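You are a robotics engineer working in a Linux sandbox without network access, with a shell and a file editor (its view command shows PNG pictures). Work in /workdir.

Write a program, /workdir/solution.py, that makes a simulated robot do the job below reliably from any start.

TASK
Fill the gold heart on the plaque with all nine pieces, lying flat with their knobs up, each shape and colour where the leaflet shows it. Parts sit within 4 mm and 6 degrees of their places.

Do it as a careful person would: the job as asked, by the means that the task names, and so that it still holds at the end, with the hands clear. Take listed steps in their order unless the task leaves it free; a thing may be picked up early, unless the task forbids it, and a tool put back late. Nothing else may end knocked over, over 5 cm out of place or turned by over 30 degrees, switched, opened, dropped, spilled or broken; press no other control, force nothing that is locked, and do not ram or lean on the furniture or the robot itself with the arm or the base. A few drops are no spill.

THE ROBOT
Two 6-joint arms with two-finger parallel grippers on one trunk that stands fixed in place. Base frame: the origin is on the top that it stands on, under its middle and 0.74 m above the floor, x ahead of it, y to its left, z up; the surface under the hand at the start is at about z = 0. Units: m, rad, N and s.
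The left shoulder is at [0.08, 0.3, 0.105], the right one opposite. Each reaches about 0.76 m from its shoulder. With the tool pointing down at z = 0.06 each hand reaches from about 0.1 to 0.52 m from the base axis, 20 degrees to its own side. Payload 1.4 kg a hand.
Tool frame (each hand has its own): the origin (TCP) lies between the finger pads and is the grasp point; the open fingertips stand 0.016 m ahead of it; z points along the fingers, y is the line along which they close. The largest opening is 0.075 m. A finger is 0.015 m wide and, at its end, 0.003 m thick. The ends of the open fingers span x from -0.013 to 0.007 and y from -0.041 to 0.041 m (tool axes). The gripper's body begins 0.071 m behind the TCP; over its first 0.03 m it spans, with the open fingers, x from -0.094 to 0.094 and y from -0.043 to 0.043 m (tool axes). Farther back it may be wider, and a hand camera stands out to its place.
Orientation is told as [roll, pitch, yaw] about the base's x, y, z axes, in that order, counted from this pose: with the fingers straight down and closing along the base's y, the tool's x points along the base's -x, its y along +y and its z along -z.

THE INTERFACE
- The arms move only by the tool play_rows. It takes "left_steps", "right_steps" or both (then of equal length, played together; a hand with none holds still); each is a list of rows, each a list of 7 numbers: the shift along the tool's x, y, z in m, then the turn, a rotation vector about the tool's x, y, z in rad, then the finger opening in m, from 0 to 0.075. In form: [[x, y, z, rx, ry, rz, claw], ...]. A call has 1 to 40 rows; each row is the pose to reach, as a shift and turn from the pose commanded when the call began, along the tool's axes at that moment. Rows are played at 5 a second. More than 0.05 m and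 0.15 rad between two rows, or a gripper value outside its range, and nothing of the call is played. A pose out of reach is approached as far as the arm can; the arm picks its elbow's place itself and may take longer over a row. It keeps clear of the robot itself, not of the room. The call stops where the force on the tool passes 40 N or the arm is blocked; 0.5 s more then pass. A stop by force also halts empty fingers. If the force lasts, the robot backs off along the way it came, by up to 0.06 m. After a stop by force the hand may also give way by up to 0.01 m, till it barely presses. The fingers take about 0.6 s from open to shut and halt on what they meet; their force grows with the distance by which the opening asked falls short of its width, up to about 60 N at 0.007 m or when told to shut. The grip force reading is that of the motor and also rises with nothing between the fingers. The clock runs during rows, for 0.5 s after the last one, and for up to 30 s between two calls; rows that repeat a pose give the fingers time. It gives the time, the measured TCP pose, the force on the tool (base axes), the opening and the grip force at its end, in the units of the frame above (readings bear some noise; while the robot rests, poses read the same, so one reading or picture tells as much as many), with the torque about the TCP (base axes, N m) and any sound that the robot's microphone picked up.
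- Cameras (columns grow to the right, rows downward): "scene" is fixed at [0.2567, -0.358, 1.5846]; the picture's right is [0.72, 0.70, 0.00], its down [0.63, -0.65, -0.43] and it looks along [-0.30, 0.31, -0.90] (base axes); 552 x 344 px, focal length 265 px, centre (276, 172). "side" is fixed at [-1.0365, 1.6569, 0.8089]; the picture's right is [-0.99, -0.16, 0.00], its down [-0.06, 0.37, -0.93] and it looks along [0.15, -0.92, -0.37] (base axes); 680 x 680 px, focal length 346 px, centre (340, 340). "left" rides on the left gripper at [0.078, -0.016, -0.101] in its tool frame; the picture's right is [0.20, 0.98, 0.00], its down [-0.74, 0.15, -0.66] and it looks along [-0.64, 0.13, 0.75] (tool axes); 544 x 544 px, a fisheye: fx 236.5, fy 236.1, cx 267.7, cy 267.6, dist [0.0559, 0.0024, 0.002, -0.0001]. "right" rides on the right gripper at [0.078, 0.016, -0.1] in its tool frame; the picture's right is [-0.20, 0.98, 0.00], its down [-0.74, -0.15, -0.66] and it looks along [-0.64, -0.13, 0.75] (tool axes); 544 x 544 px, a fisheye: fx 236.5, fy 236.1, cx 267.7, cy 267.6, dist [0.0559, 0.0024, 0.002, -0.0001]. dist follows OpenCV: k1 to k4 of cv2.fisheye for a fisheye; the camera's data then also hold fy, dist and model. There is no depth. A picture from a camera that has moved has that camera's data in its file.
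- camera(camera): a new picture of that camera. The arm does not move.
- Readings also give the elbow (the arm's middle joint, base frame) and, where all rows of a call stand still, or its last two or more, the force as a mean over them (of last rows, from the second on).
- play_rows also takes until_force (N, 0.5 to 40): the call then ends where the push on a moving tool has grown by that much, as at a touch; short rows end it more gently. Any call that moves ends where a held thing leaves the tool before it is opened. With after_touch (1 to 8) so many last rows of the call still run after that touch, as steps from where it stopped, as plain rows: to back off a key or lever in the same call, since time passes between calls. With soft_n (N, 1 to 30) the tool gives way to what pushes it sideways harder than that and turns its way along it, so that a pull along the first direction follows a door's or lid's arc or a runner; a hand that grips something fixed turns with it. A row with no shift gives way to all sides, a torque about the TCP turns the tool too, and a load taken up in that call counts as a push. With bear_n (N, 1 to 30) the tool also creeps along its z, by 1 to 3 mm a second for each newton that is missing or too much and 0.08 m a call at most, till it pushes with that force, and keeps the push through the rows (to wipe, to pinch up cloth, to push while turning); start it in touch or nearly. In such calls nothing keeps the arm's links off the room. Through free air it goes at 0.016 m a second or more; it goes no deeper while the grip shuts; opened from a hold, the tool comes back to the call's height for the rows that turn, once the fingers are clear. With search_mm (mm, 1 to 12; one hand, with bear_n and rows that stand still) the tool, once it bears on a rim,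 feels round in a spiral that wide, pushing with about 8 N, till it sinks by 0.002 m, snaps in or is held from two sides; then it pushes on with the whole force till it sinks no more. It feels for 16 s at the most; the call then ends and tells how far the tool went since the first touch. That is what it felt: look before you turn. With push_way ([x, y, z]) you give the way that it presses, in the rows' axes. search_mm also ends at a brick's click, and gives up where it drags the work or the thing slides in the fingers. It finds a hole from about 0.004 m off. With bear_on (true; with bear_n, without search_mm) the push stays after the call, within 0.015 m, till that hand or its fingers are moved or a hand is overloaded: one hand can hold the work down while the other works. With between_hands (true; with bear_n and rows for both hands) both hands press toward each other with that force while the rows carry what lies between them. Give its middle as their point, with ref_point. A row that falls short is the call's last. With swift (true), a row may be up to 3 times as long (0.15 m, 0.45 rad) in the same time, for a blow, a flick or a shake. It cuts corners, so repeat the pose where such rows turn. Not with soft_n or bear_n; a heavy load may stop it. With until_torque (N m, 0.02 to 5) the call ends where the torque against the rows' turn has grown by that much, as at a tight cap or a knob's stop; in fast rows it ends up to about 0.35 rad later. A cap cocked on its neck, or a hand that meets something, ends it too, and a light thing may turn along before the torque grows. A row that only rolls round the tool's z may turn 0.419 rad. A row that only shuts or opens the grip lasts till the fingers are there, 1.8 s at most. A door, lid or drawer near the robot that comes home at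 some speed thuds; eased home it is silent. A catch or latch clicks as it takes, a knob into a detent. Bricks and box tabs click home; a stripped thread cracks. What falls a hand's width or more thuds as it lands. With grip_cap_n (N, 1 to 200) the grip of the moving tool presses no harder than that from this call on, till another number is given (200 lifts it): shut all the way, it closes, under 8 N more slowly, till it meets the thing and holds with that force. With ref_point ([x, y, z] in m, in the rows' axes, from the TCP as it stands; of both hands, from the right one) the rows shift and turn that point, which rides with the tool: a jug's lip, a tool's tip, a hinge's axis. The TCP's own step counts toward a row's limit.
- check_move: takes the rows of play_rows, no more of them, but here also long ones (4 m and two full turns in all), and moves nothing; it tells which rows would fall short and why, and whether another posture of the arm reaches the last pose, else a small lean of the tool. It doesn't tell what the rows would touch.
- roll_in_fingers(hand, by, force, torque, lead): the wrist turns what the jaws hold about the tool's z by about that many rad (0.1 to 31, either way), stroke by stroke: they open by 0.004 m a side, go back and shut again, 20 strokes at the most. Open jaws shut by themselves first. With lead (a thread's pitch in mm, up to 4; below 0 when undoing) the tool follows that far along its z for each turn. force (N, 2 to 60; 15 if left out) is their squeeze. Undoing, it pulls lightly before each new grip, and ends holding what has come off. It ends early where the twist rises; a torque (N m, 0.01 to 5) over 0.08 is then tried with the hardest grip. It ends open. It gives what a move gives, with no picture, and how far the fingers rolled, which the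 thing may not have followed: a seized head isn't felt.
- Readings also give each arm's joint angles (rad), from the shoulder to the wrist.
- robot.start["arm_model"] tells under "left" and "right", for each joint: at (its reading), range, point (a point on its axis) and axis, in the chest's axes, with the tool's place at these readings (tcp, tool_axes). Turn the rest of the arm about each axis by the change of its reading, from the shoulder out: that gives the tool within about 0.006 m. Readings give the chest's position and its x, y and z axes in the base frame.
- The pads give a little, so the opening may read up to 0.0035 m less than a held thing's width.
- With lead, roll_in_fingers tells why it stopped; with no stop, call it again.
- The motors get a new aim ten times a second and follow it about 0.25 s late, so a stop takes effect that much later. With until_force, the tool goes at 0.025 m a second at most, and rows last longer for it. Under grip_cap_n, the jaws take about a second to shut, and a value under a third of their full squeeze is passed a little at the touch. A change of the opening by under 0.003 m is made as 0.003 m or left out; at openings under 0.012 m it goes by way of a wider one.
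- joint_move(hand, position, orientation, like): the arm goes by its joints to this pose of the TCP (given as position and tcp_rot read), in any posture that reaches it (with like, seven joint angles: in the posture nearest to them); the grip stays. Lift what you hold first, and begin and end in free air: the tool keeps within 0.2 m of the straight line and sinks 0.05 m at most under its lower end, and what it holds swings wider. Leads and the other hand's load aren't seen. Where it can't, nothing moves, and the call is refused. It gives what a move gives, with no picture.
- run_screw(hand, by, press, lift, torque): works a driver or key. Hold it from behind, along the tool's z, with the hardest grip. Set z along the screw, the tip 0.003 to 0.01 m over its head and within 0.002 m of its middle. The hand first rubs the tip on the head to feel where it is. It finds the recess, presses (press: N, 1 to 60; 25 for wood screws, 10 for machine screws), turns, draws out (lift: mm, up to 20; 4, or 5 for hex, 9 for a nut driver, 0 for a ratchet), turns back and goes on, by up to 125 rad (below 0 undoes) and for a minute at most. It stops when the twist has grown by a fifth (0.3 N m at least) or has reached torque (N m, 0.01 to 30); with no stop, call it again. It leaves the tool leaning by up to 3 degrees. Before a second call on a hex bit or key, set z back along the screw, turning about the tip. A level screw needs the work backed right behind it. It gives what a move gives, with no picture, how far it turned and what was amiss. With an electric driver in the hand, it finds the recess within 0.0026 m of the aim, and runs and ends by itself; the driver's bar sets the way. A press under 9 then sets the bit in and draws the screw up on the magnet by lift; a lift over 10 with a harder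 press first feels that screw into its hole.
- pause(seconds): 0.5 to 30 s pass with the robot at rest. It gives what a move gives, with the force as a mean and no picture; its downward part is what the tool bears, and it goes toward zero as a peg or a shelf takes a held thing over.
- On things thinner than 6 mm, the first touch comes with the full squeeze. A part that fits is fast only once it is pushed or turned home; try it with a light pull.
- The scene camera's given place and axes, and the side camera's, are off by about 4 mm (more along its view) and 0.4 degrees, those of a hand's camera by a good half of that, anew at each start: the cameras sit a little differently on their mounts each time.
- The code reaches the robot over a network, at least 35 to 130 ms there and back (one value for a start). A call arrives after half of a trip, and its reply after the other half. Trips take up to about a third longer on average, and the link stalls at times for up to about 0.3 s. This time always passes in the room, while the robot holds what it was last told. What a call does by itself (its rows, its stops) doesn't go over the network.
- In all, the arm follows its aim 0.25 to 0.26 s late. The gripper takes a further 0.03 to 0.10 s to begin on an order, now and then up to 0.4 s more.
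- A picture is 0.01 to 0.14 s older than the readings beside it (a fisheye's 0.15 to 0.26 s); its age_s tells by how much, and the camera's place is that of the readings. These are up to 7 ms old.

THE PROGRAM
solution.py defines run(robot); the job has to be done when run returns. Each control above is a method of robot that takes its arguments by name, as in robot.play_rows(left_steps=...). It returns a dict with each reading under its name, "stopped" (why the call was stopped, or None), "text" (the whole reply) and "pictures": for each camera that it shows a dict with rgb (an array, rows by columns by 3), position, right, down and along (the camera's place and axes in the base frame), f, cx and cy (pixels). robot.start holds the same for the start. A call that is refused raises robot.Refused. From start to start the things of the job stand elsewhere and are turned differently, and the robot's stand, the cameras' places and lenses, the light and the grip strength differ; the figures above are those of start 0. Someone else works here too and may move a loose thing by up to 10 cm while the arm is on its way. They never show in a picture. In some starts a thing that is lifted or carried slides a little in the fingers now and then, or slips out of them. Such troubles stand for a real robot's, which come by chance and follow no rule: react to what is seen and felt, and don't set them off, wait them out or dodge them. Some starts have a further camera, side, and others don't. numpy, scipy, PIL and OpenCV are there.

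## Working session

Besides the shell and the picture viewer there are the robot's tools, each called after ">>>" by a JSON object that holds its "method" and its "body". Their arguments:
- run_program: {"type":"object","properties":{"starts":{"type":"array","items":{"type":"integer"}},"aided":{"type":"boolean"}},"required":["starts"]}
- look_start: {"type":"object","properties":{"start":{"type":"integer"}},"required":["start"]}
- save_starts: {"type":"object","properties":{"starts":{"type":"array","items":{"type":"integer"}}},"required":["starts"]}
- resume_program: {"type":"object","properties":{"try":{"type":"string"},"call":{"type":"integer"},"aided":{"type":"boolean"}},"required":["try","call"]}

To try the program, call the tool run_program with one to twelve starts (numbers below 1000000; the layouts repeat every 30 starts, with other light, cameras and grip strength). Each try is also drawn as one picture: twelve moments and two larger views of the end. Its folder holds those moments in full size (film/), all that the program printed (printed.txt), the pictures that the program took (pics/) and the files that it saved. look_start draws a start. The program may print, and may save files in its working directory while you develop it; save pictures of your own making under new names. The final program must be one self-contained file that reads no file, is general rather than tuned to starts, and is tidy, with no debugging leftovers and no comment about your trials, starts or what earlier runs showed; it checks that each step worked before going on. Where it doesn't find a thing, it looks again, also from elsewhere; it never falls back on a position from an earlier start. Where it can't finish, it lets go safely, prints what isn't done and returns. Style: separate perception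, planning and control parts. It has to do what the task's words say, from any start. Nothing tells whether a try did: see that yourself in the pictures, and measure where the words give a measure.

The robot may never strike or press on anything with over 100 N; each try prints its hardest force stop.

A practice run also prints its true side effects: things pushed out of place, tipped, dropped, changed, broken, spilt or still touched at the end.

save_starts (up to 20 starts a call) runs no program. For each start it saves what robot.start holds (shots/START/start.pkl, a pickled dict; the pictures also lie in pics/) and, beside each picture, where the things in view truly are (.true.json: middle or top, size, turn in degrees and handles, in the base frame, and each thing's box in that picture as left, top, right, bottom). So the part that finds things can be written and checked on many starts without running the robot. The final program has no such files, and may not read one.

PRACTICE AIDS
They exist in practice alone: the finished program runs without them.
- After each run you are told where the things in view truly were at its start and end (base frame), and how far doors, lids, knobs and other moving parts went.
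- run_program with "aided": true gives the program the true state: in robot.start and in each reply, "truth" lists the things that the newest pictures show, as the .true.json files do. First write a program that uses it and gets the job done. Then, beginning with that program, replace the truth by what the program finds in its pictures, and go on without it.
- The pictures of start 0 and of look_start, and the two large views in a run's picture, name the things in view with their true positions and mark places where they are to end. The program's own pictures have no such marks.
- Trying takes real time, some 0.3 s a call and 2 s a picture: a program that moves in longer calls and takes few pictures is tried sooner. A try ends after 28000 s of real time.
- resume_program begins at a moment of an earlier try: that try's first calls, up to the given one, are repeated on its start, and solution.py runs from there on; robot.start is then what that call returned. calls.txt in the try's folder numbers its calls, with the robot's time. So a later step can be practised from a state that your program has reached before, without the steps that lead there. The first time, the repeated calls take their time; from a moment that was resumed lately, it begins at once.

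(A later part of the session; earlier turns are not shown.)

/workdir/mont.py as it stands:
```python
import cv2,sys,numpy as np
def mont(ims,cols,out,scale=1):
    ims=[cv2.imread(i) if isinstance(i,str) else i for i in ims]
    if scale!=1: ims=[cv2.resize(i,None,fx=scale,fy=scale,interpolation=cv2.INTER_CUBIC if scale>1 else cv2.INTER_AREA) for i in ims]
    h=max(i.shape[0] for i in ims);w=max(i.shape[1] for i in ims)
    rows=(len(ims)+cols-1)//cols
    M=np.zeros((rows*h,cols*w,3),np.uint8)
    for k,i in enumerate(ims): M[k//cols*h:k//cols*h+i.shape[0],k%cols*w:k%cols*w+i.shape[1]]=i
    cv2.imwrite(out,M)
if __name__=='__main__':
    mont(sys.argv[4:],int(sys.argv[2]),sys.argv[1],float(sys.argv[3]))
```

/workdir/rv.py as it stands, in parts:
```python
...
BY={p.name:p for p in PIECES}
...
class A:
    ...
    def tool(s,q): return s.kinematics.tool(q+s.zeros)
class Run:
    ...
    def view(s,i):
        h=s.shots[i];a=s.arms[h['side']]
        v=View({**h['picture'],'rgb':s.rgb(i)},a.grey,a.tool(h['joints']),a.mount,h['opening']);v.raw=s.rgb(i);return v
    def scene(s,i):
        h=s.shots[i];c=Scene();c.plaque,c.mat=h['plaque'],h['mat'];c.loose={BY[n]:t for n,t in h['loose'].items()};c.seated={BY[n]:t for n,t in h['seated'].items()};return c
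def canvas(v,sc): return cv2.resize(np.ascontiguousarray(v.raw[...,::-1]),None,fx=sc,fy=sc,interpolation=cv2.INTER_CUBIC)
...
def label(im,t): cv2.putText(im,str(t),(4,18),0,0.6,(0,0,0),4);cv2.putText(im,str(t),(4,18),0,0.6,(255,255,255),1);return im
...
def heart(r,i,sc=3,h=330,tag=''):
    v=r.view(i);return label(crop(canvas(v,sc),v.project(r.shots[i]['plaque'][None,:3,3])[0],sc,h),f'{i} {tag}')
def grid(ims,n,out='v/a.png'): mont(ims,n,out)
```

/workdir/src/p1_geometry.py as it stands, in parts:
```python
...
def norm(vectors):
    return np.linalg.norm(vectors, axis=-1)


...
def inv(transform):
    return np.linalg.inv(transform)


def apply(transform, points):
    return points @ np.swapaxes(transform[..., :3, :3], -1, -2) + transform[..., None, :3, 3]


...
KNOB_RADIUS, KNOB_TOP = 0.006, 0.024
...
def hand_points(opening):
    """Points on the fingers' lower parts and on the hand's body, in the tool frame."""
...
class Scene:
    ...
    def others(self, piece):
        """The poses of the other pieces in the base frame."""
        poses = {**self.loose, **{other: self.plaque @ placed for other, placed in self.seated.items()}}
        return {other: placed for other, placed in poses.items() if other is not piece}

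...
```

View /workdir/v/a.png

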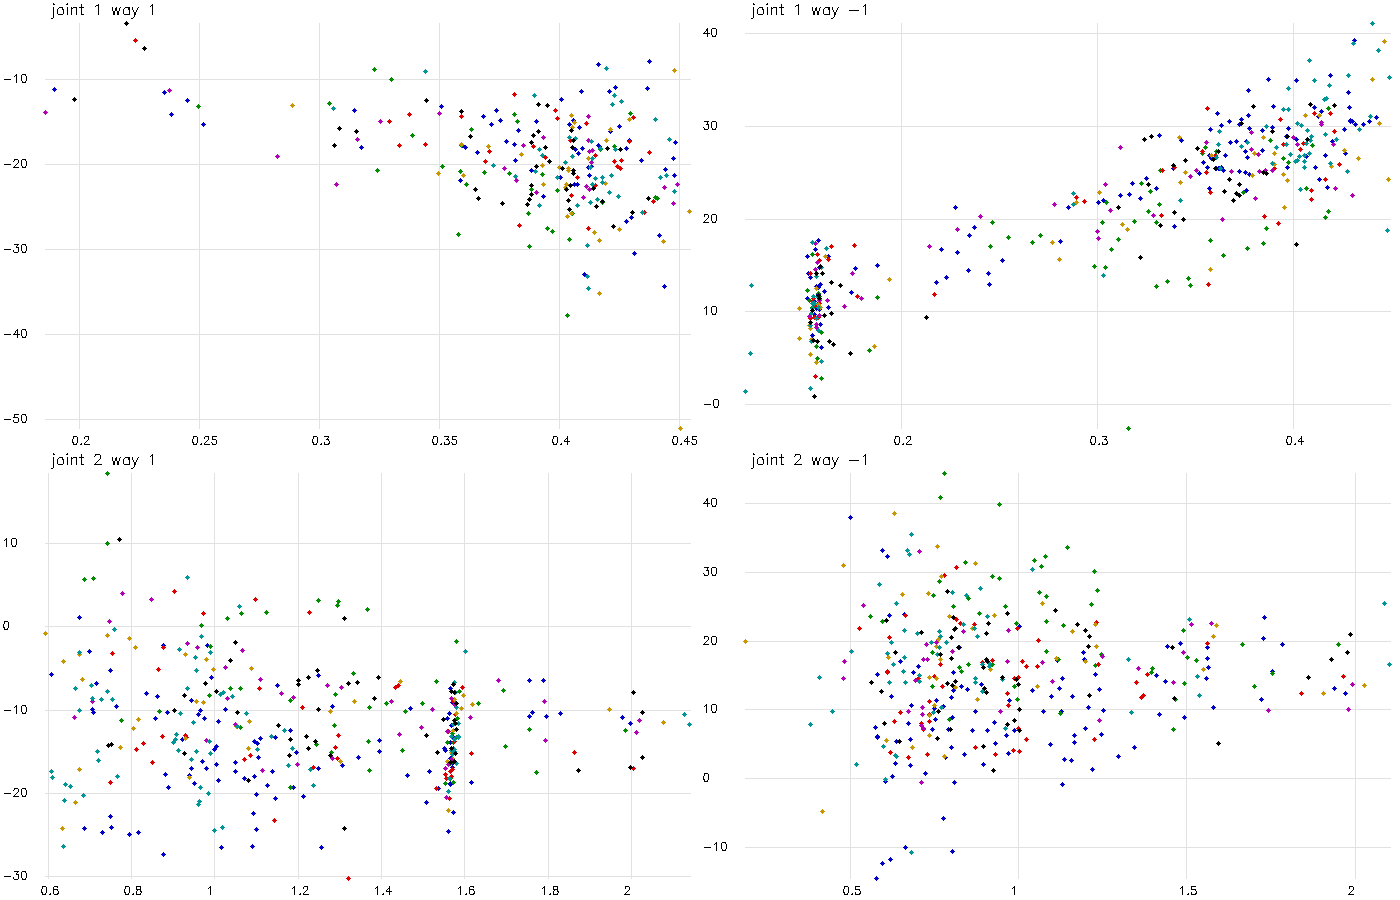

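```bash
cd /workdir; awk '/===== yellow/{f=1} /===== pink quarter/{f=0} f' runs/013_start28/printed.txt | cut -c1-140; cat > q.py <<'EOF'
from rv import *
r=Run('013_start28')
for i in range(36,62):
    tr=r.shots[i]['truth'];tr=tr if isinstance(tr,dict) else {t['name']:t for t in tr}
    print(i,r.shots[i]['side'],[(n[:6],t['centre'],t['yaw'],t.get('tilt')) for n,t in tr.items() if n.startswith(('yellow','orange','heart pl'))])
ims=[label(canvas(r.view(i),1),i) for i in range(39,48)]
grid(ims,3)
EOF
python3 q.py
```

```text
[101 p39 223s] ===== yellow triangle right spot None cost 1.06
[104 p40 232s] pick change [   1.3   -0.8   -4.4 -127.  -118.2    1.1] 0.87 0.79
[104 p40 232s] SETBACK the yellow triangle needs another grasp
[104 p40 232s] ===== yellow triangle right spot None cost 0.81
[106 p41 235s] pick change [  1.3  -0.8   0.3 125.9 119.4 -20.4] 0.93 0.93
[106 p41 235s] SETBACK the yellow triangle needs another grasp
[106 p41 235s] ===== yellow triangle right spot None cost 1.07
[108 p42 238s] pick change [-2.4  0.4 -1.2  0.   0.  -2.5] 0.95 0.89
[110 p43 242s] 0.51 0.26
[110 p43 242s] SETBACK the yellow triangle is not under the hand
[112 p44 246s] ===== yellow triangle left spot None cost 0.41
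[115 p45 257s] pick change [  -2.7    0.1   -2.7 -158.6   58.9   17.5] 0.87 0.82
[115 p45 257s] SETBACK the yellow triangle needs another grasp
[115 p45 257s] ===== yellow triangle right spot None cost 1.36
[118 p46 267s] pick change [ 0.9 -3.7 -1.7  0.   0.   2.5] 0.86 0.84
[120 p47 272s] grasp miss [ 1.5  1.8 -1.5] 0.77 0.42
[123 p48 277s]       held 0.23 0.16 0.87 [-1.5 -0.5  0.1 -0.3  3.7  2.8]
[125 p49 280s]       held 0.84 0.47 0.82 [-0.1 -0.4  0.2  0.   0.7 -0.1]
[127 p50 284s]       held 0.87 0.49 None None
[127 p50 284s]    crossing [  1.4   0.5   0.6  19.5 -10.7   3.3] above 7.35
[128 p50 286s] dipped [ -7.3   0.5   4.9  25.  156.3   1.6]
[129 p50 290s] pushed [ -0.3  -1.4   0.4   0.6 176.3  -7.2]
[130 p50 295s] levelled [ 2.4  0.  -1.   2.8  5.8 -0.4]
[131 p51 295s] down [ 1.  -1.1 -0.2  7.3  0.4 -3.5] 0.03
[137 p53 305s]       flat teal square 0.92 0.82 [  1.5   1.    0.4  -2.4  -1.  -20.4] 0.44
[137 p53 305s]       flat orange long piece 0.96 0.96 [  5.3   5.9   0.4   0.9  -3.8 -31.1] 0.59
[137 p53 305s]       flat purple slanted piece 0.94 0.91 [  5.8   5.6   0.5   3.9  13.1 -31.4] 0.81
[137 p53 305s]       flat yellow triangle 0.91 0.74 [  1.   -1.8   0.4 -16.3  15.2   4. ] 0.74
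[139 p54 308s]       flat teal square 0.9 0.81 [  1.4   0.9   0.3  -2.3  -1.2 -21.3] 0.38
[139 p54 308s]       flat orange long piece 0.97 0.97 [  5.3   5.9   0.5   1.3  -2.1 -30.2] 0.53
[139 p54 308s]       flat purple slanted piece 0.94 0.85 [  5.8   5.5   0.6   4.9  13.3 -32.3] 0.93
[139 p54 308s]       flat yellow triangle 0.92 0.61 [  1.   -1.8   0.3 -13.4  16.5   2.1] 0.7
[141 p55 311s]       flat teal square 0.97 0.82 [  1.1   0.8  -0.1  13.    8.8 -23.6] 0.31
[141 p55 311s]       flat orange long piece 0.97 0.91 [  5.4   5.8   0.6  -3.9   4.  -29. ] 0.74
[141 p55 311s]       flat purple slanted piece 0.86 0.78 [  6.2   5.4   1.1  -1.2   7.5 -27.8] 1.25
[141 p55 311s]       flat yellow triangle 0.95 0.64 [ 1.2 -2.   0.6 -5.3 17.2 -1.2] 0.94
[144 p56 321s]       flat teal square 0.96 0.79 [  1.3   0.9   0.4   9.3  -0.9 -21.9] 0.75
[144 p56 321s]       flat orange long piece 0.98 0.92 [  5.4   5.8   0.5  -3.    1.  -28.3] 0.67
[144 p56 321s]       flat purple slanted piece 0.88 0.81 [  5.9   5.5   0.6   2.3   5.3 -31. ] 0.7
[144 p56 321s]       flat yellow triangle 0.97 0.71 [ 1.1 -1.9  0.6 -7.1 27.2 -1.8] 1.24
[146 p57 324s]       flat teal square 0.98 0.84 [  1.4   0.8   0.6   2.4  -2.3 -20. ] 0.71
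[146 p57 324s]       flat orange long piece 0.96 0.9 [  5.4   5.9   0.4  -0.1  -1.6 -28.7] 0.47
[146 p57 324s]       flat purple slanted piece 0.9 0.9 [  5.8   5.4   0.7   0.1  -5.6 -30.5] 0.81
[146 p57 324s]       flat yellow triangle 0.96 0.88 [ 1.1 -1.9  0.7 -2.1 16.6 -1.2] 1.04
[148 p58 328s]       flat teal square 0.93 0.82 [  1.4   1.    0.3  13.5   3.4 -16.8] 0.8
[148 p58 328s]       flat orange long piece 0.96 0.85 [  5.1   5.7   0.8   3.8  -3.3 -28.2] 0.96
[148 p58 328s]       flat purple slanted piece 0.94 0.92 [  5.8   5.5   0.8  -2.4  -8.3 -28.9] 0.94
[148 p58 328s]       flat yellow triangle 0.95 0.87 [ 1.2 -2.   0.9 -1.2 -0.7 -1.6] 0.93
[150 p59 331s]       flat teal square 0.92 0.81 [  1.4   1.1   0.3  18.7   4.1 -11.4] 0.92
[150 p59 331s]       flat orange long piece 0.96 0.85 [  5.2   6.    0.3   8.9  -6.5 -27.9] 0.64
[150 p59 331s]       flat purple slanted piece 0.93 0.92 [  5.9   5.5   0.7  -6.9 -17.5 -27.2] 1.1
[150 p59 331s]       flat yellow triangle 0.95 0.84 [  1.4  -1.9   1.   -0.8 -26.7  -3.7] 1.29
[150 p59 331s] NOT CONFIRMED orange long piece
[150 p59 331s] NOT CONFIRMED purple slanted piece
[152 p60 334s] ===== orange long piece left spot None cost 0.34
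[154 p61 340s] pick change [ 1.  -0.6 -1.9  0.   0.  14. ] 0.84 0.94
[156 p62 346s] grasp miss [-1.1  0.7 -2.3] 0.99 0.83
[159 p63 350s]       held 0.26 0.21 0.98 [-3.1  0.2  2.6  6.  -4.6 -8.8]
[161 p64 352s]       held 0.97 0.82 None None
[163 p65 354s]       held 0.88 0.74 None None
[163 p65 354s]    crossing [  3.5   0.2   1.1 -16.5 -10.4 -14. ] above 8.99
[164 p65 356s]    crossing [ 0.5  1.9  0.4 -0.   4.1 -5.6] above 6.2
[165 p65 358s]    crossing [ 0.7  0.3  0.4  3.4  1.5 -1.2] above 4.6
[166 p66 358s]       held 0.92 0.78 None None
[166 p66 358s]    crossing [-0.   0.   0.2  4.1  2.1 -0.5] above 4.5
[167 p66 361s] dipped [ -5.   -1.1   3.8  -5.6 166.7  -1.1]
[168 p66 363s] pushed [  0.7   0.1   3.7  -0.9 173.5   7.6]
[169 p66 367s] levelled [ 1.5 -0.9  5.7  4.5 26.2 -2.4]
[170 p67 367s] down [-0.3 -1.2  7.6 31.1 -3.7 -1.5] 9.26
[170 p67 367s] NOT SEATED 0
[173 p68 371s]       held 0.98 0.83 None None
[175 p69 374s]       held 0.89 0.75 None None
[175 p69 374s]    crossing [  2.1  -1.1   0.8 -21.9 -11.5  -5. ] above 8.62
[176 p69 376s]    crossing [ 0.1  0.3  0.3  1.1  5.7 -2.5] above 5.45
[177 p70 376s]       held 0.92 0.77 None None
[177 p70 376s]    crossing [-0.7 -0.6  0.2  0.7  3.3  0.5] above 5.29
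[178 p70 379s] dipped [ -6.7  -1.2   4.5  -4.6 167.7  -0.5]
[179 p70 381s] pushed [  1.3   0.2   3.7   2.4 180.1   1.6]
[180 p70 385s] levelled [ 1.3 -1.1  4.9 -1.9 28.3 -6.1]
[181 p71 385s] down [ 0.2 -1.4  7.4 34.4  3.7 -8.9] 9.44
[181 p71 385s] NOT SEATED 1
[184 p72 390s]       held 0.93 0.79 None None
[186 p73 393s]       held 0.96 0.81 None None
[186 p73 393s]    crossing [ -2.2  -1.5  -0.7 -14.3  21.3  -1. ] above 6.2
[187 p73 395s]    crossing [-0.  -0.9 -0.3 -2.5  1.7  3.4] above 4.36
[188 p74 395s]       held 0.96 0.81 None None
[188 p74 395s]    crossing [-0.2 -0.7 -0.3 -3.8  1.4  3. ] above 4.36
[189 p74 398s] dipped [ -8.1  -1.5   2.  -12.7 183.5   2.1]
[190 p74 401s] pushed [  2.9   1.4   5.6  -2.1 184.2  -1.7]
[191 p74 407s] levelled [ 2.2  1.9  7.3 36.5 -8.4 -8.4]
[192 p75 407s] down [  1.6   0.    7.6  39.   -2.4 -13.9] 9.76
[192 p75 407s] NOT SEATED 2
[195 p76 411s]       held 0.95 0.8 None None
[197 p77 414s]       held 0.95 0.8 None None
[197 p77 414s]    crossing [ 1.2  4.7  0.1 22.9  8.9  7.4] above 4.29
[198 p77 416s]    crossing [ 1.3 -1.3 -0.  -3.9 -6.4 -1.6] above 7.12
[199 p77 418s]    crossing [ 0.3 -1.  -0.2  1.6  1.8 -2. ] above 6.06
[200 p78 418s]       held 0.93 0.79 None None
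[200 p78 418s]    crossing [ 0.1 -1.1 -0.2  0.9  4.2 -3.2] above 6.08
[201 p78 421s] dipped [-12.    0.    3.5  11.6 179.5  -3.8]
[202 p78 424s] pushed [  4.   -2.1   3.8  -3.  172.8  -7.9]
[203 p78 429s] levelled [-0.8 -0.6  1.1 -8.1 -3.2  1.9]
[204 p79 429s] down [-0.2 -1.2  0.2  4.4 -4.8  1.7] 0.3
[210 p81 438s]       flat teal square 0.94 0.8 [ -0.3  -1.    0.9 -12.2  20.7   4.8] 1.6
[210 p81 438s]       flat yellow triangle 0.68 0.62 [ -1.7   1.4   1.2  38.8 -13.2  19.5] 2.6
[210 p81 438s]       flat orange long piece 0.82 0.82 [-1.1 -1.3  1.3  7.   3.2  9.3] 1.73
[212 p82 442s]       flat teal square 0.95 0.84 [ 0.  -1.   0.1  3.   1.7  0.6] 0.19
[212 p82 442s]       flat yellow triangle 0.81 0.73 [-1.7  0.9  0.8  1.8 14.9 11.8] 1.1
[212 p82 442s]       flat orange long piece 0.86 0.78 [-0.9 -1.4  1.  15.   1.5 12.7] 1.86
[212 p82 442s] ===== purple slanted piece left spot None cost 0.29
[214 p83 444s] pick change [ 9.3  1.1 -2.   0.   0.  49.9] 0.92 0.96
[216 p84 448s] grasp miss [-0.9  0.  -1.3] 0.89 0.59
[219 p85 452s]       held 0.88 0.59 0.88 [ 0.2  0.   0.   4.2 -2.8  0.7]
[221 p86 454s]       held 0.92 0.61 None None
[223 p87 457s]       held 0.61 0.4 0.8 [ -0.9  -1.    1.5 -12.    9.2 -10.4]
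[223 p87 457s]    crossing [  0.5  -5.5   0.2 -47.3  18.3 -13.1] above 10.42
[224 p87 460s]    crossing [0.2 0.5 0.  3.4 0.4 1.3] above 5.65
[225 p88 460s]       held 0.93 0.62 None None
[225 p88 460s]    crossing [-1.6  0.6 -0.3 -0.2 -0.5  5.5] above 5.76
[226 p88 462s]    crossing [-0.8  1.1 -0.1 -3.5 -1.8  9. ] above 4.82
[227 p88 464s]    crossing [-0.1  0.2  0.  -3.6 -1.2 -0.1] above 4.73
[228 p89 464s]       held 0.73 0.49 0.79 [-0.1 -0.2  0.2  1.9 -3.2 -4.5]
[228 p89 464s]    crossing [-0.2  0.2 -0.  -2.1 -0.3 -0.3] above 4.78
[229 p89 466s] dipped [ -4.4  -0.6   5.6  -9.3 173.4   0.1]
[230 p89 469s] pushed [  0.8   2.6   6.5   9.7 176.8  -2.7]
[231 p89 473s] levelled [ 0.4 -0.3  1.2  2.9 18.4 -0.4]
[232 p90 473s] down [ 0.3 -1.4  2.1 10.9 21.  -5.5] 2.62
[238 p92 482s]       flat teal square 0.92 0.79 [ 0.  -0.8  0.5  2.7  6.2  0.2] 0.73
[238 p92 482s]       flat yellow triangle 0.86 0.78 [ -2.    0.8   0.7 -19.5  14.5  17. ] 1.22
[238 p92 482s]       flat orange long piece 0.98 0.98 [ 1.3  0.5  1.  14.7  6.2  6.8] 1.99
[238 p92 482s]       flat purple slanted piece 0.79 0.78 [ 0.9 -0.7  0.6 -1.3 -0.9  2. ] 0.65
36 left [('heart ', [0.289, 0.044, 0.019], -90.0, 0), ('orange', [0.299, 0.009, 0.034], -90.0, 0), ('yellow', [0.171, -0.139, 0.021], -132.0, 0)]
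37 left [('heart ', [0.289, 0.044, 0.019], -90.0, 0), ('orange', [0.299, 0.009, 0.034], -90.0, 0), ('yellow', [0.171, -0.139, 0.021], -132.0, 0)]
38 left [('heart ', [0.289, 0.044, 0.019], -90.0, 0), ('orange', [0.299, 0.009, 0.034], -90.0, 0), ('yellow', [0.171, -0.139, 0.021], -132.0, 0)]
39 right [('heart ', [0.289, 0.044, 0.019], -90.0, 0), ('orange', [0.299, 0.009, 0.034], -90.0, 0), ('yellow', [0.171, -0.139, 0.021], -132.0, 0)]
40 right [('heart ', [0.289, 0.044, 0.019], -90.0, 0), ('orange', [0.299, 0.009, 0.034], -90.0, 0), ('yellow', [0.171, -0.139, 0.021], -132.0, 0)]
41 right [('heart ', [0.289, 0.044, 0.019], -90.0, 0), ('orange', [0.299, 0.009, 0.034], -90.0, 0), ('yellow', [0.171, -0.139, 0.021], -132.0, 0)]
42 right [('heart ', [0.289, 0.044, 0.019], -90.0, 0), ('orange', [0.299, 0.009, 0.034], -90.0, 0), ('yellow', [0.17, -0.139, 0.021], -132.0, 4)]
43 right [('heart ', [0.289, 0.044, 0.019], -90.0, 0), ('orange', [0.299, 0.009, 0.034], -90.0, 0), ('yellow', [0.172, -0.139, 0.021], -134.0, 0)]
44 left [('heart ', [0.289, 0.044, 0.019], -90.0, 0), ('orange', [0.299, 0.009, 0.034], -90.0, 0), ('yellow', [0.172, -0.139, 0.021], -134.0, 0)]
45 right [('heart ', [0.289, 0.044, 0.019], -90.0, 0), ('orange', [0.299, 0.009, 0.034], -90.0, 0), ('yellow', [0.172, -0.139, 0.021], -134.0, 0)]
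46 right [('heart ', [0.289, 0.044, 0.019], -90.0, 0), ('orange', [0.299, 0.009, 0.034], -90.0, 0), ('yellow', [0.172, -0.139, 0.021], -134.0, 0)]
47 right [('heart ', [0.289, 0.044, 0.019], -90.0, 0), ('orange', [0.299, 0.009, 0.034], -90.0, 0), ('yellow', [0.171, -0.138, 0.073], -134.0, 1)]
48 right [('heart ', [0.289, 0.044, 0.019], -90.0, 0), ('orange', [0.299, 0.009, 0.034], -90.0, 0), ('yellow', [0.276, 0.093, 0.083], -90.0, 10)]
49 right [('heart ', [0.289, 0.044, 0.019], -90.0, 0), ('orange', [0.299, 0.009, 0.034], -90.0, 0), ('yellow', [0.286, 0.097, 0.055], -90.0, 10)]
50 right [('heart ', [0.289, 0.044, 0.019], -90.0, 0), ('orange', [0.298, 0.009, 0.034], -90.0, 0), ('yellow', [0.28, 0.094, 0.034], -90.0, 0)]
51 right [('heart ', [0.289, 0.044, 0.019], -90.0, 0), ('orange', [0.304, 0.005, 0.034], -92.0, 0), ('yellow', [0.28, 0.094, 0.034], -90.0, 0)]
52 right [('heart ', [0.289, 0.044, 0.019], -90.0, 0), ('orange', [0.304, 0.005, 0.034], -92.0, 0), ('yellow', [0.28, 0.094, 0.034], -90.0, 0)]
53 right [('heart ', [0.289, 0.044, 0.019], -90.0, 0), ('orange', [0.304, 0.005, 0.034], -92.0, 0), ('yellow', [0.28, 0.094, 0.034], -90.0, 0)]
54 right [('heart ', [0.289, 0.044, 0.019], -90.0, 0), ('orange', [0.304, 0.005, 0.034], -92.0, 0), ('yellow', [0.28, 0.094, 0.034], -90.0, 0)]
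55 left [('heart ', [0.289, 0.044, 0.019], -90.0, 0), ('orange', [0.304, 0.005, 0.034], -92.0, 0), ('yellow', [0.28, 0.094, 0.034], -90.0, 0)]
56 left [('heart ', [0.289, 0.044, 0.019], -90.0, 0), ('orange', [0.304, 0.005, 0.034], -92.0, 0), ('yellow', [0.28, 0.094, 0.034], -90.0, 0)]
57 left [('heart ', [0.289, 0.044, 0.019], -90.0, 0), ('orange', [0.304, 0.005, 0.034], -92.0, 0), ('yellow', [0.28, 0.094, 0.034], -90.0, 0)]
58 left [('heart ', [0.289, 0.044, 0.019], -90.0, 0), ('orange', [0.304, 0.005, 0.034], -92.0, 0), ('yellow', [0.28, 0.094, 0.034], -90.0, 0)]
59 left [('heart ', [0.289, 0.044, 0.019], -90.0, 0), ('orange', [0.304, 0.005, 0.034], -92.0, 0), ('yellow', [0.28, 0.094, 0.034], -90.0, 0)]
60 left [('heart ', [0.289, 0.044, 0.019], -90.0, 0), ('orange', [0.304, 0.005, 0.034], -92.0, 0), ('yellow', [0.28, 0.094, 0.034], -90.0, 0)]
61 left [('heart ', [0.289, 0.044, 0.019], -90.0, 0), ('orange', [0.304, 0.005, 0.034], -92.0, 0), ('yellow', [0.28, 0.094, 0.034], -90.0, 0)]
```

View /workdir/v/a.png

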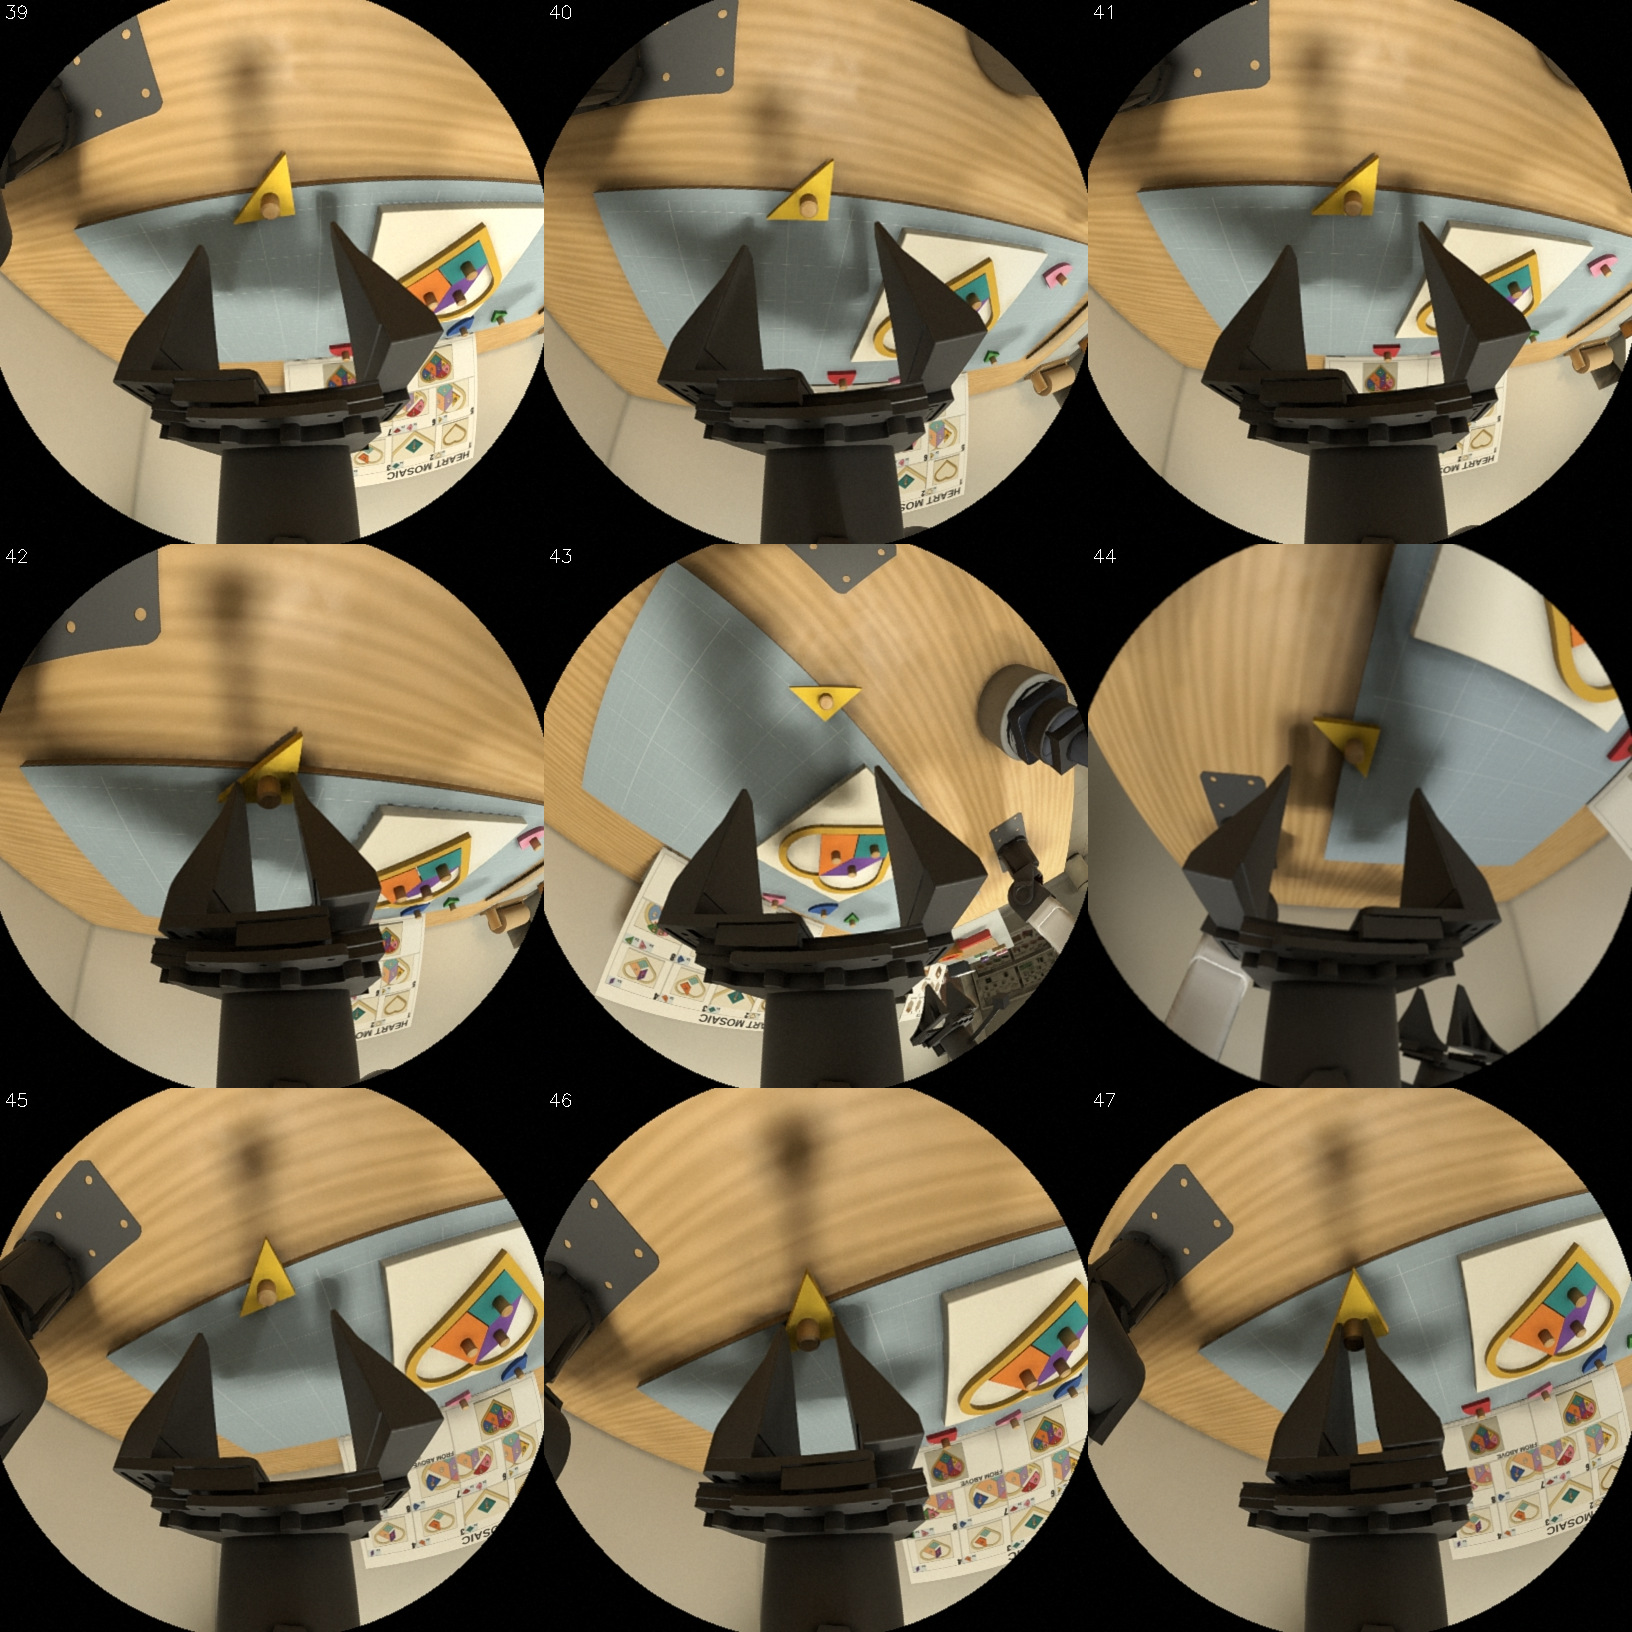

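```bash
cd /workdir; cat > q.py <<'EOF'
from rv import *
import glob
r=Run('013_start28')
for m in r.log['moves']:
    if 128<=m['call']<=135:
        a=r.arms[m['side']];print(m['call'],len(m['path']),'open',m['opening'],a.tool(m['start'])[:3,3]*1e3,'goal',a.tool(m['path'][-1])[:3,3]*1e3,'end',a.tool(m['end'])[:3,3]*1e3,'lag',m['lag'][1]*1e3)
h=r.shots[50];a=r.arms['right'];sc=r.scene(50);T=a.tool(h['joints'])
for o in (0.012,0.022,0.04,0.075):
    pts=apply(T,hand_points(o))
    for p,pl in sc.others(BY['yt']).items():
        l=apply(inv(pl),pts);g=np.maximum(np.hypot(l[:,0],l[:,1])-KNOB_RADIUS,l[:,2]-KNOB_TOP).min()
        if g<0.02: print(o,p.name,g*1e3)
for name in glob.glob('runs/013*'):
    r=Run(name[5:]);M=r.log['moves']
    print(name,np.array([(r.arms[m['side']].tool(m['end'])[2,3]-r.arms[m['side']].tool(m['start'])[2,3])*1e3 for m in M if m['opening']==0.022 and len(m['path'])==4]))
r=Run('013_start28');grid([heart(r,50),heart(r,51)],2)
EOF
python3 q.py
```

```text
128 6 open 0.0 [279.8  87.2  71.1] goal [279.3  86.3  60.2] end [279.2  86.6  61.3] lag [-9.8 14.4]
129 15 open 0.0 [279.2  86.6  61.3] goal [268.4  82.1  60.1] end [271.8  84.7  57.2] lag [-9.8 14.4]
130 19 open 0.0 [271.8  84.7  57.2] goal [273.3  84.1  48.8] end [274.6  84.6  51.1] lag [-9.8 14.4]
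132 3 open 0.022 [274.6  84.6  51.1] goal [274.6  84.6  51.1] end [274.4  84.6  50. ] lag [-9.8 14.4]
133 4 open 0.022 [274.4  84.6  50. ] goal [275.5  86.5  70. ] end [275.8  85.6  59.4] lag [-9.8 14.4]
134 9 open 0.075 [275.8  85.6  59.4] goal [231.2  97.8 117.9] end [230.9  97.5 119. ] lag [-9.8 14.4]
0.012 purple slanted piece 16.78965876373987
0.022 purple slanted piece 11.789699929507595
0.04 purple slanted piece 3.8496694062110164
0.075 purple slanted piece -2.2157749615188194
runs/013_start28 [15.  20.5 21.6  9.4 18.9 21.6 16.3 18.9 17.7 19.8 18. ]
runs/013_start2 [16.2 22.5 20.1 19.4 20.9 16.3 21.2 20.6 19.1 19.3 15.3]
runs/013_start0 [24.  18.6 19.2 17.1 19.5 19.7 21.4 20.5 23.  20.4]
runs/013_start17 [20.4 20.  14.4 19.1 21.9 24.9 14.4 21.5 21.2 19.7 17.5]
```

View /workdir/v/a.png

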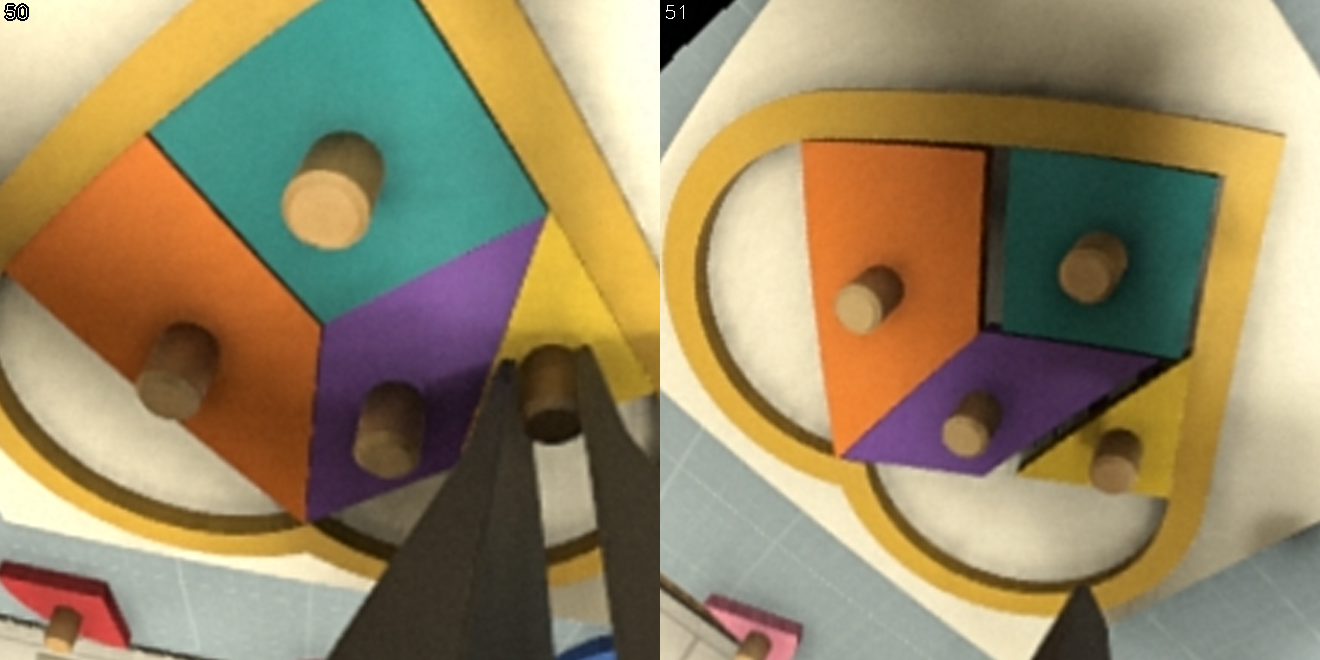

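```bash
cd /workdir; cat > q.py <<'EOF'
from rv import *
from scipy.optimize import minimize
S=[]
F0=np.array([0.005,0.0245,0.014,0.011,0.013,0.012])
for name in ['012_start2','012_start10','012_start28','013_start0','013_start2','013_start17','013_start28']:
    r=Run(name)
    for side in('left','right'):
        seq=[]
        for m in r.log['moves']:
            if m['side']!=side: continue
            p=m['path'];k=r.kin[side];q=m['end']
            steps=np.diff(np.r_[[m['start']],p],axis=0);ways=np.clip(steps/3e-4,-1,1)
            last=np.abs((steps*np.cumprod((ways*ways[-1]>0)[::-1],0)[::-1]).sum(0))
            sc=np.ones(6);sc[1]=max((k.links[0]*np.sin(q[1])+k.links[1]*np.sin(q[1]+q[2]))/0.4,0.4)
            settle=m['free'] and len(p)==5 and np.allclose(p[1]-p[-1],[0.007,-0.016,-0.014,0.014,0.012,0.016])
            ok=(last>0.7*np.array([0.005,0.020,0.014,0.011,0.013,0.012]))&(np.abs(ways[-1])==1)&m['free']
            if settle and (m['lag'][1,0]+m['lag'][1,1])<sc[1]*0.029-0.009: ok[1]=False
            if not settle and last[1]<0.03: ok[1]=False
            seq.append((min(norm(q-m['start'])+0.02,1),ok,ways[-1],q-m['command'],sc,settle,m['end']-p[-1]))
        S.append(seq)
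print(k.links)
def ev(j,x,out=False):
    F=F0[j];o0,f0=x[5]*F,x[6]*F;p=np.exp(x[:5])*F;E=[];O=[]
    for seq in S:
        l=np.array([o0,f0]);P=np.diag(p[:2]**2)
        for d,ok,w,y,sc,st,old in seq:
            P=P+np.diag(p[2:4]**2)*d
            if ok[j]:
                h=np.array([1,-w[j]])*sc[j];e=y[j]-h@l
                E.append((e,st));O.append(old[j])
                g=P@h/(h@P@h+p[4]**2);l=l+g*e;P=P-np.outer(g,h@P)
    E=np.array(E);st=E[:,1]>0
    if out: return E[st,0].std()*1e3,E[st,0].mean()*1e3,E[~st,0].std()*1e3,'old',np.array(O)[st].std()*1e3,np.array(O)[~st].std()*1e3,st.sum()
    return np.abs(E[st,0]).mean()+0.5*np.abs(E[~st,0]).mean()
np.set_printoptions(precision=2)
for j in range(6):
    x0=np.r_[np.log([0.4,0.15,0.15,0.05,0.2]),0,1]
    res=minimize(lambda x:ev(j,x)*1e3+0.01*((x-x0)**2).sum(),x0,method='Nelder-Mead',options=dict(maxfev=250))
    print(j,np.exp(res.x[:5]),res.x[5:],np.array([v for v in ev(j,res.x,1) if v!='old']),'default',np.array(ev(j,x0,1)[:3]))
    x1=np.r_[np.log([0.4,0.15,0.3,0.05,0.25]),0,1];print('      alt',np.array(ev(j,x1,1)[:3]))
EOF
time python3 q.py
```

```text
[0.3 0.3 0.1]
0 [0.37 0.09 0.03 0.12 0.73] [-0.    1.17] [  2.6   -0.33   3.11   2.67   3.83 188.  ] default [ 2.77 -0.46  3.39]
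      alt [ 2.76 -0.44  3.51]
1 [0.42 0.08 0.1  0.02 0.67] [0.   0.94] [ 4.31  0.58  4.61  5.21  9.63 99.  ] default [5.13 0.58 5.13]
      alt [5.2  0.48 5.28]
2 [0.34 0.14 0.08 0.04 0.51] [-0.    0.94] [  9.37   0.93   7.41   7.42   9.01 188.  ] default [8.17 1.3  8.01]
      alt [7.84 1.14 8.3 ]
3 [0.18 0.07 0.08 0.1  1.  ] [-0.    0.97] [ 11.61  -0.35   5.02  35.81   6.22 188.  ] default [11.51 -0.75  5.43]
      alt [11.25 -0.83  5.6 ]
4 [0.32 0.31 0.09 0.11 0.16] [0.   0.78] [  4.78   0.15   3.94   4.51   4.52 188.  ] default [4.81 0.16 4.09]
      alt [ 4.69 -0.    4.32]
5 [0.22 0.22 0.04 0.03 2.38] [0.   0.91] [  3.26   0.02   3.83   3.75   4.98 188.  ] default [ 3.69 -0.16  4.47]
      alt [ 3.68 -0.21  4.62]
real	0m30.517s
user	0m30.385s
sys	0m0.132s
```

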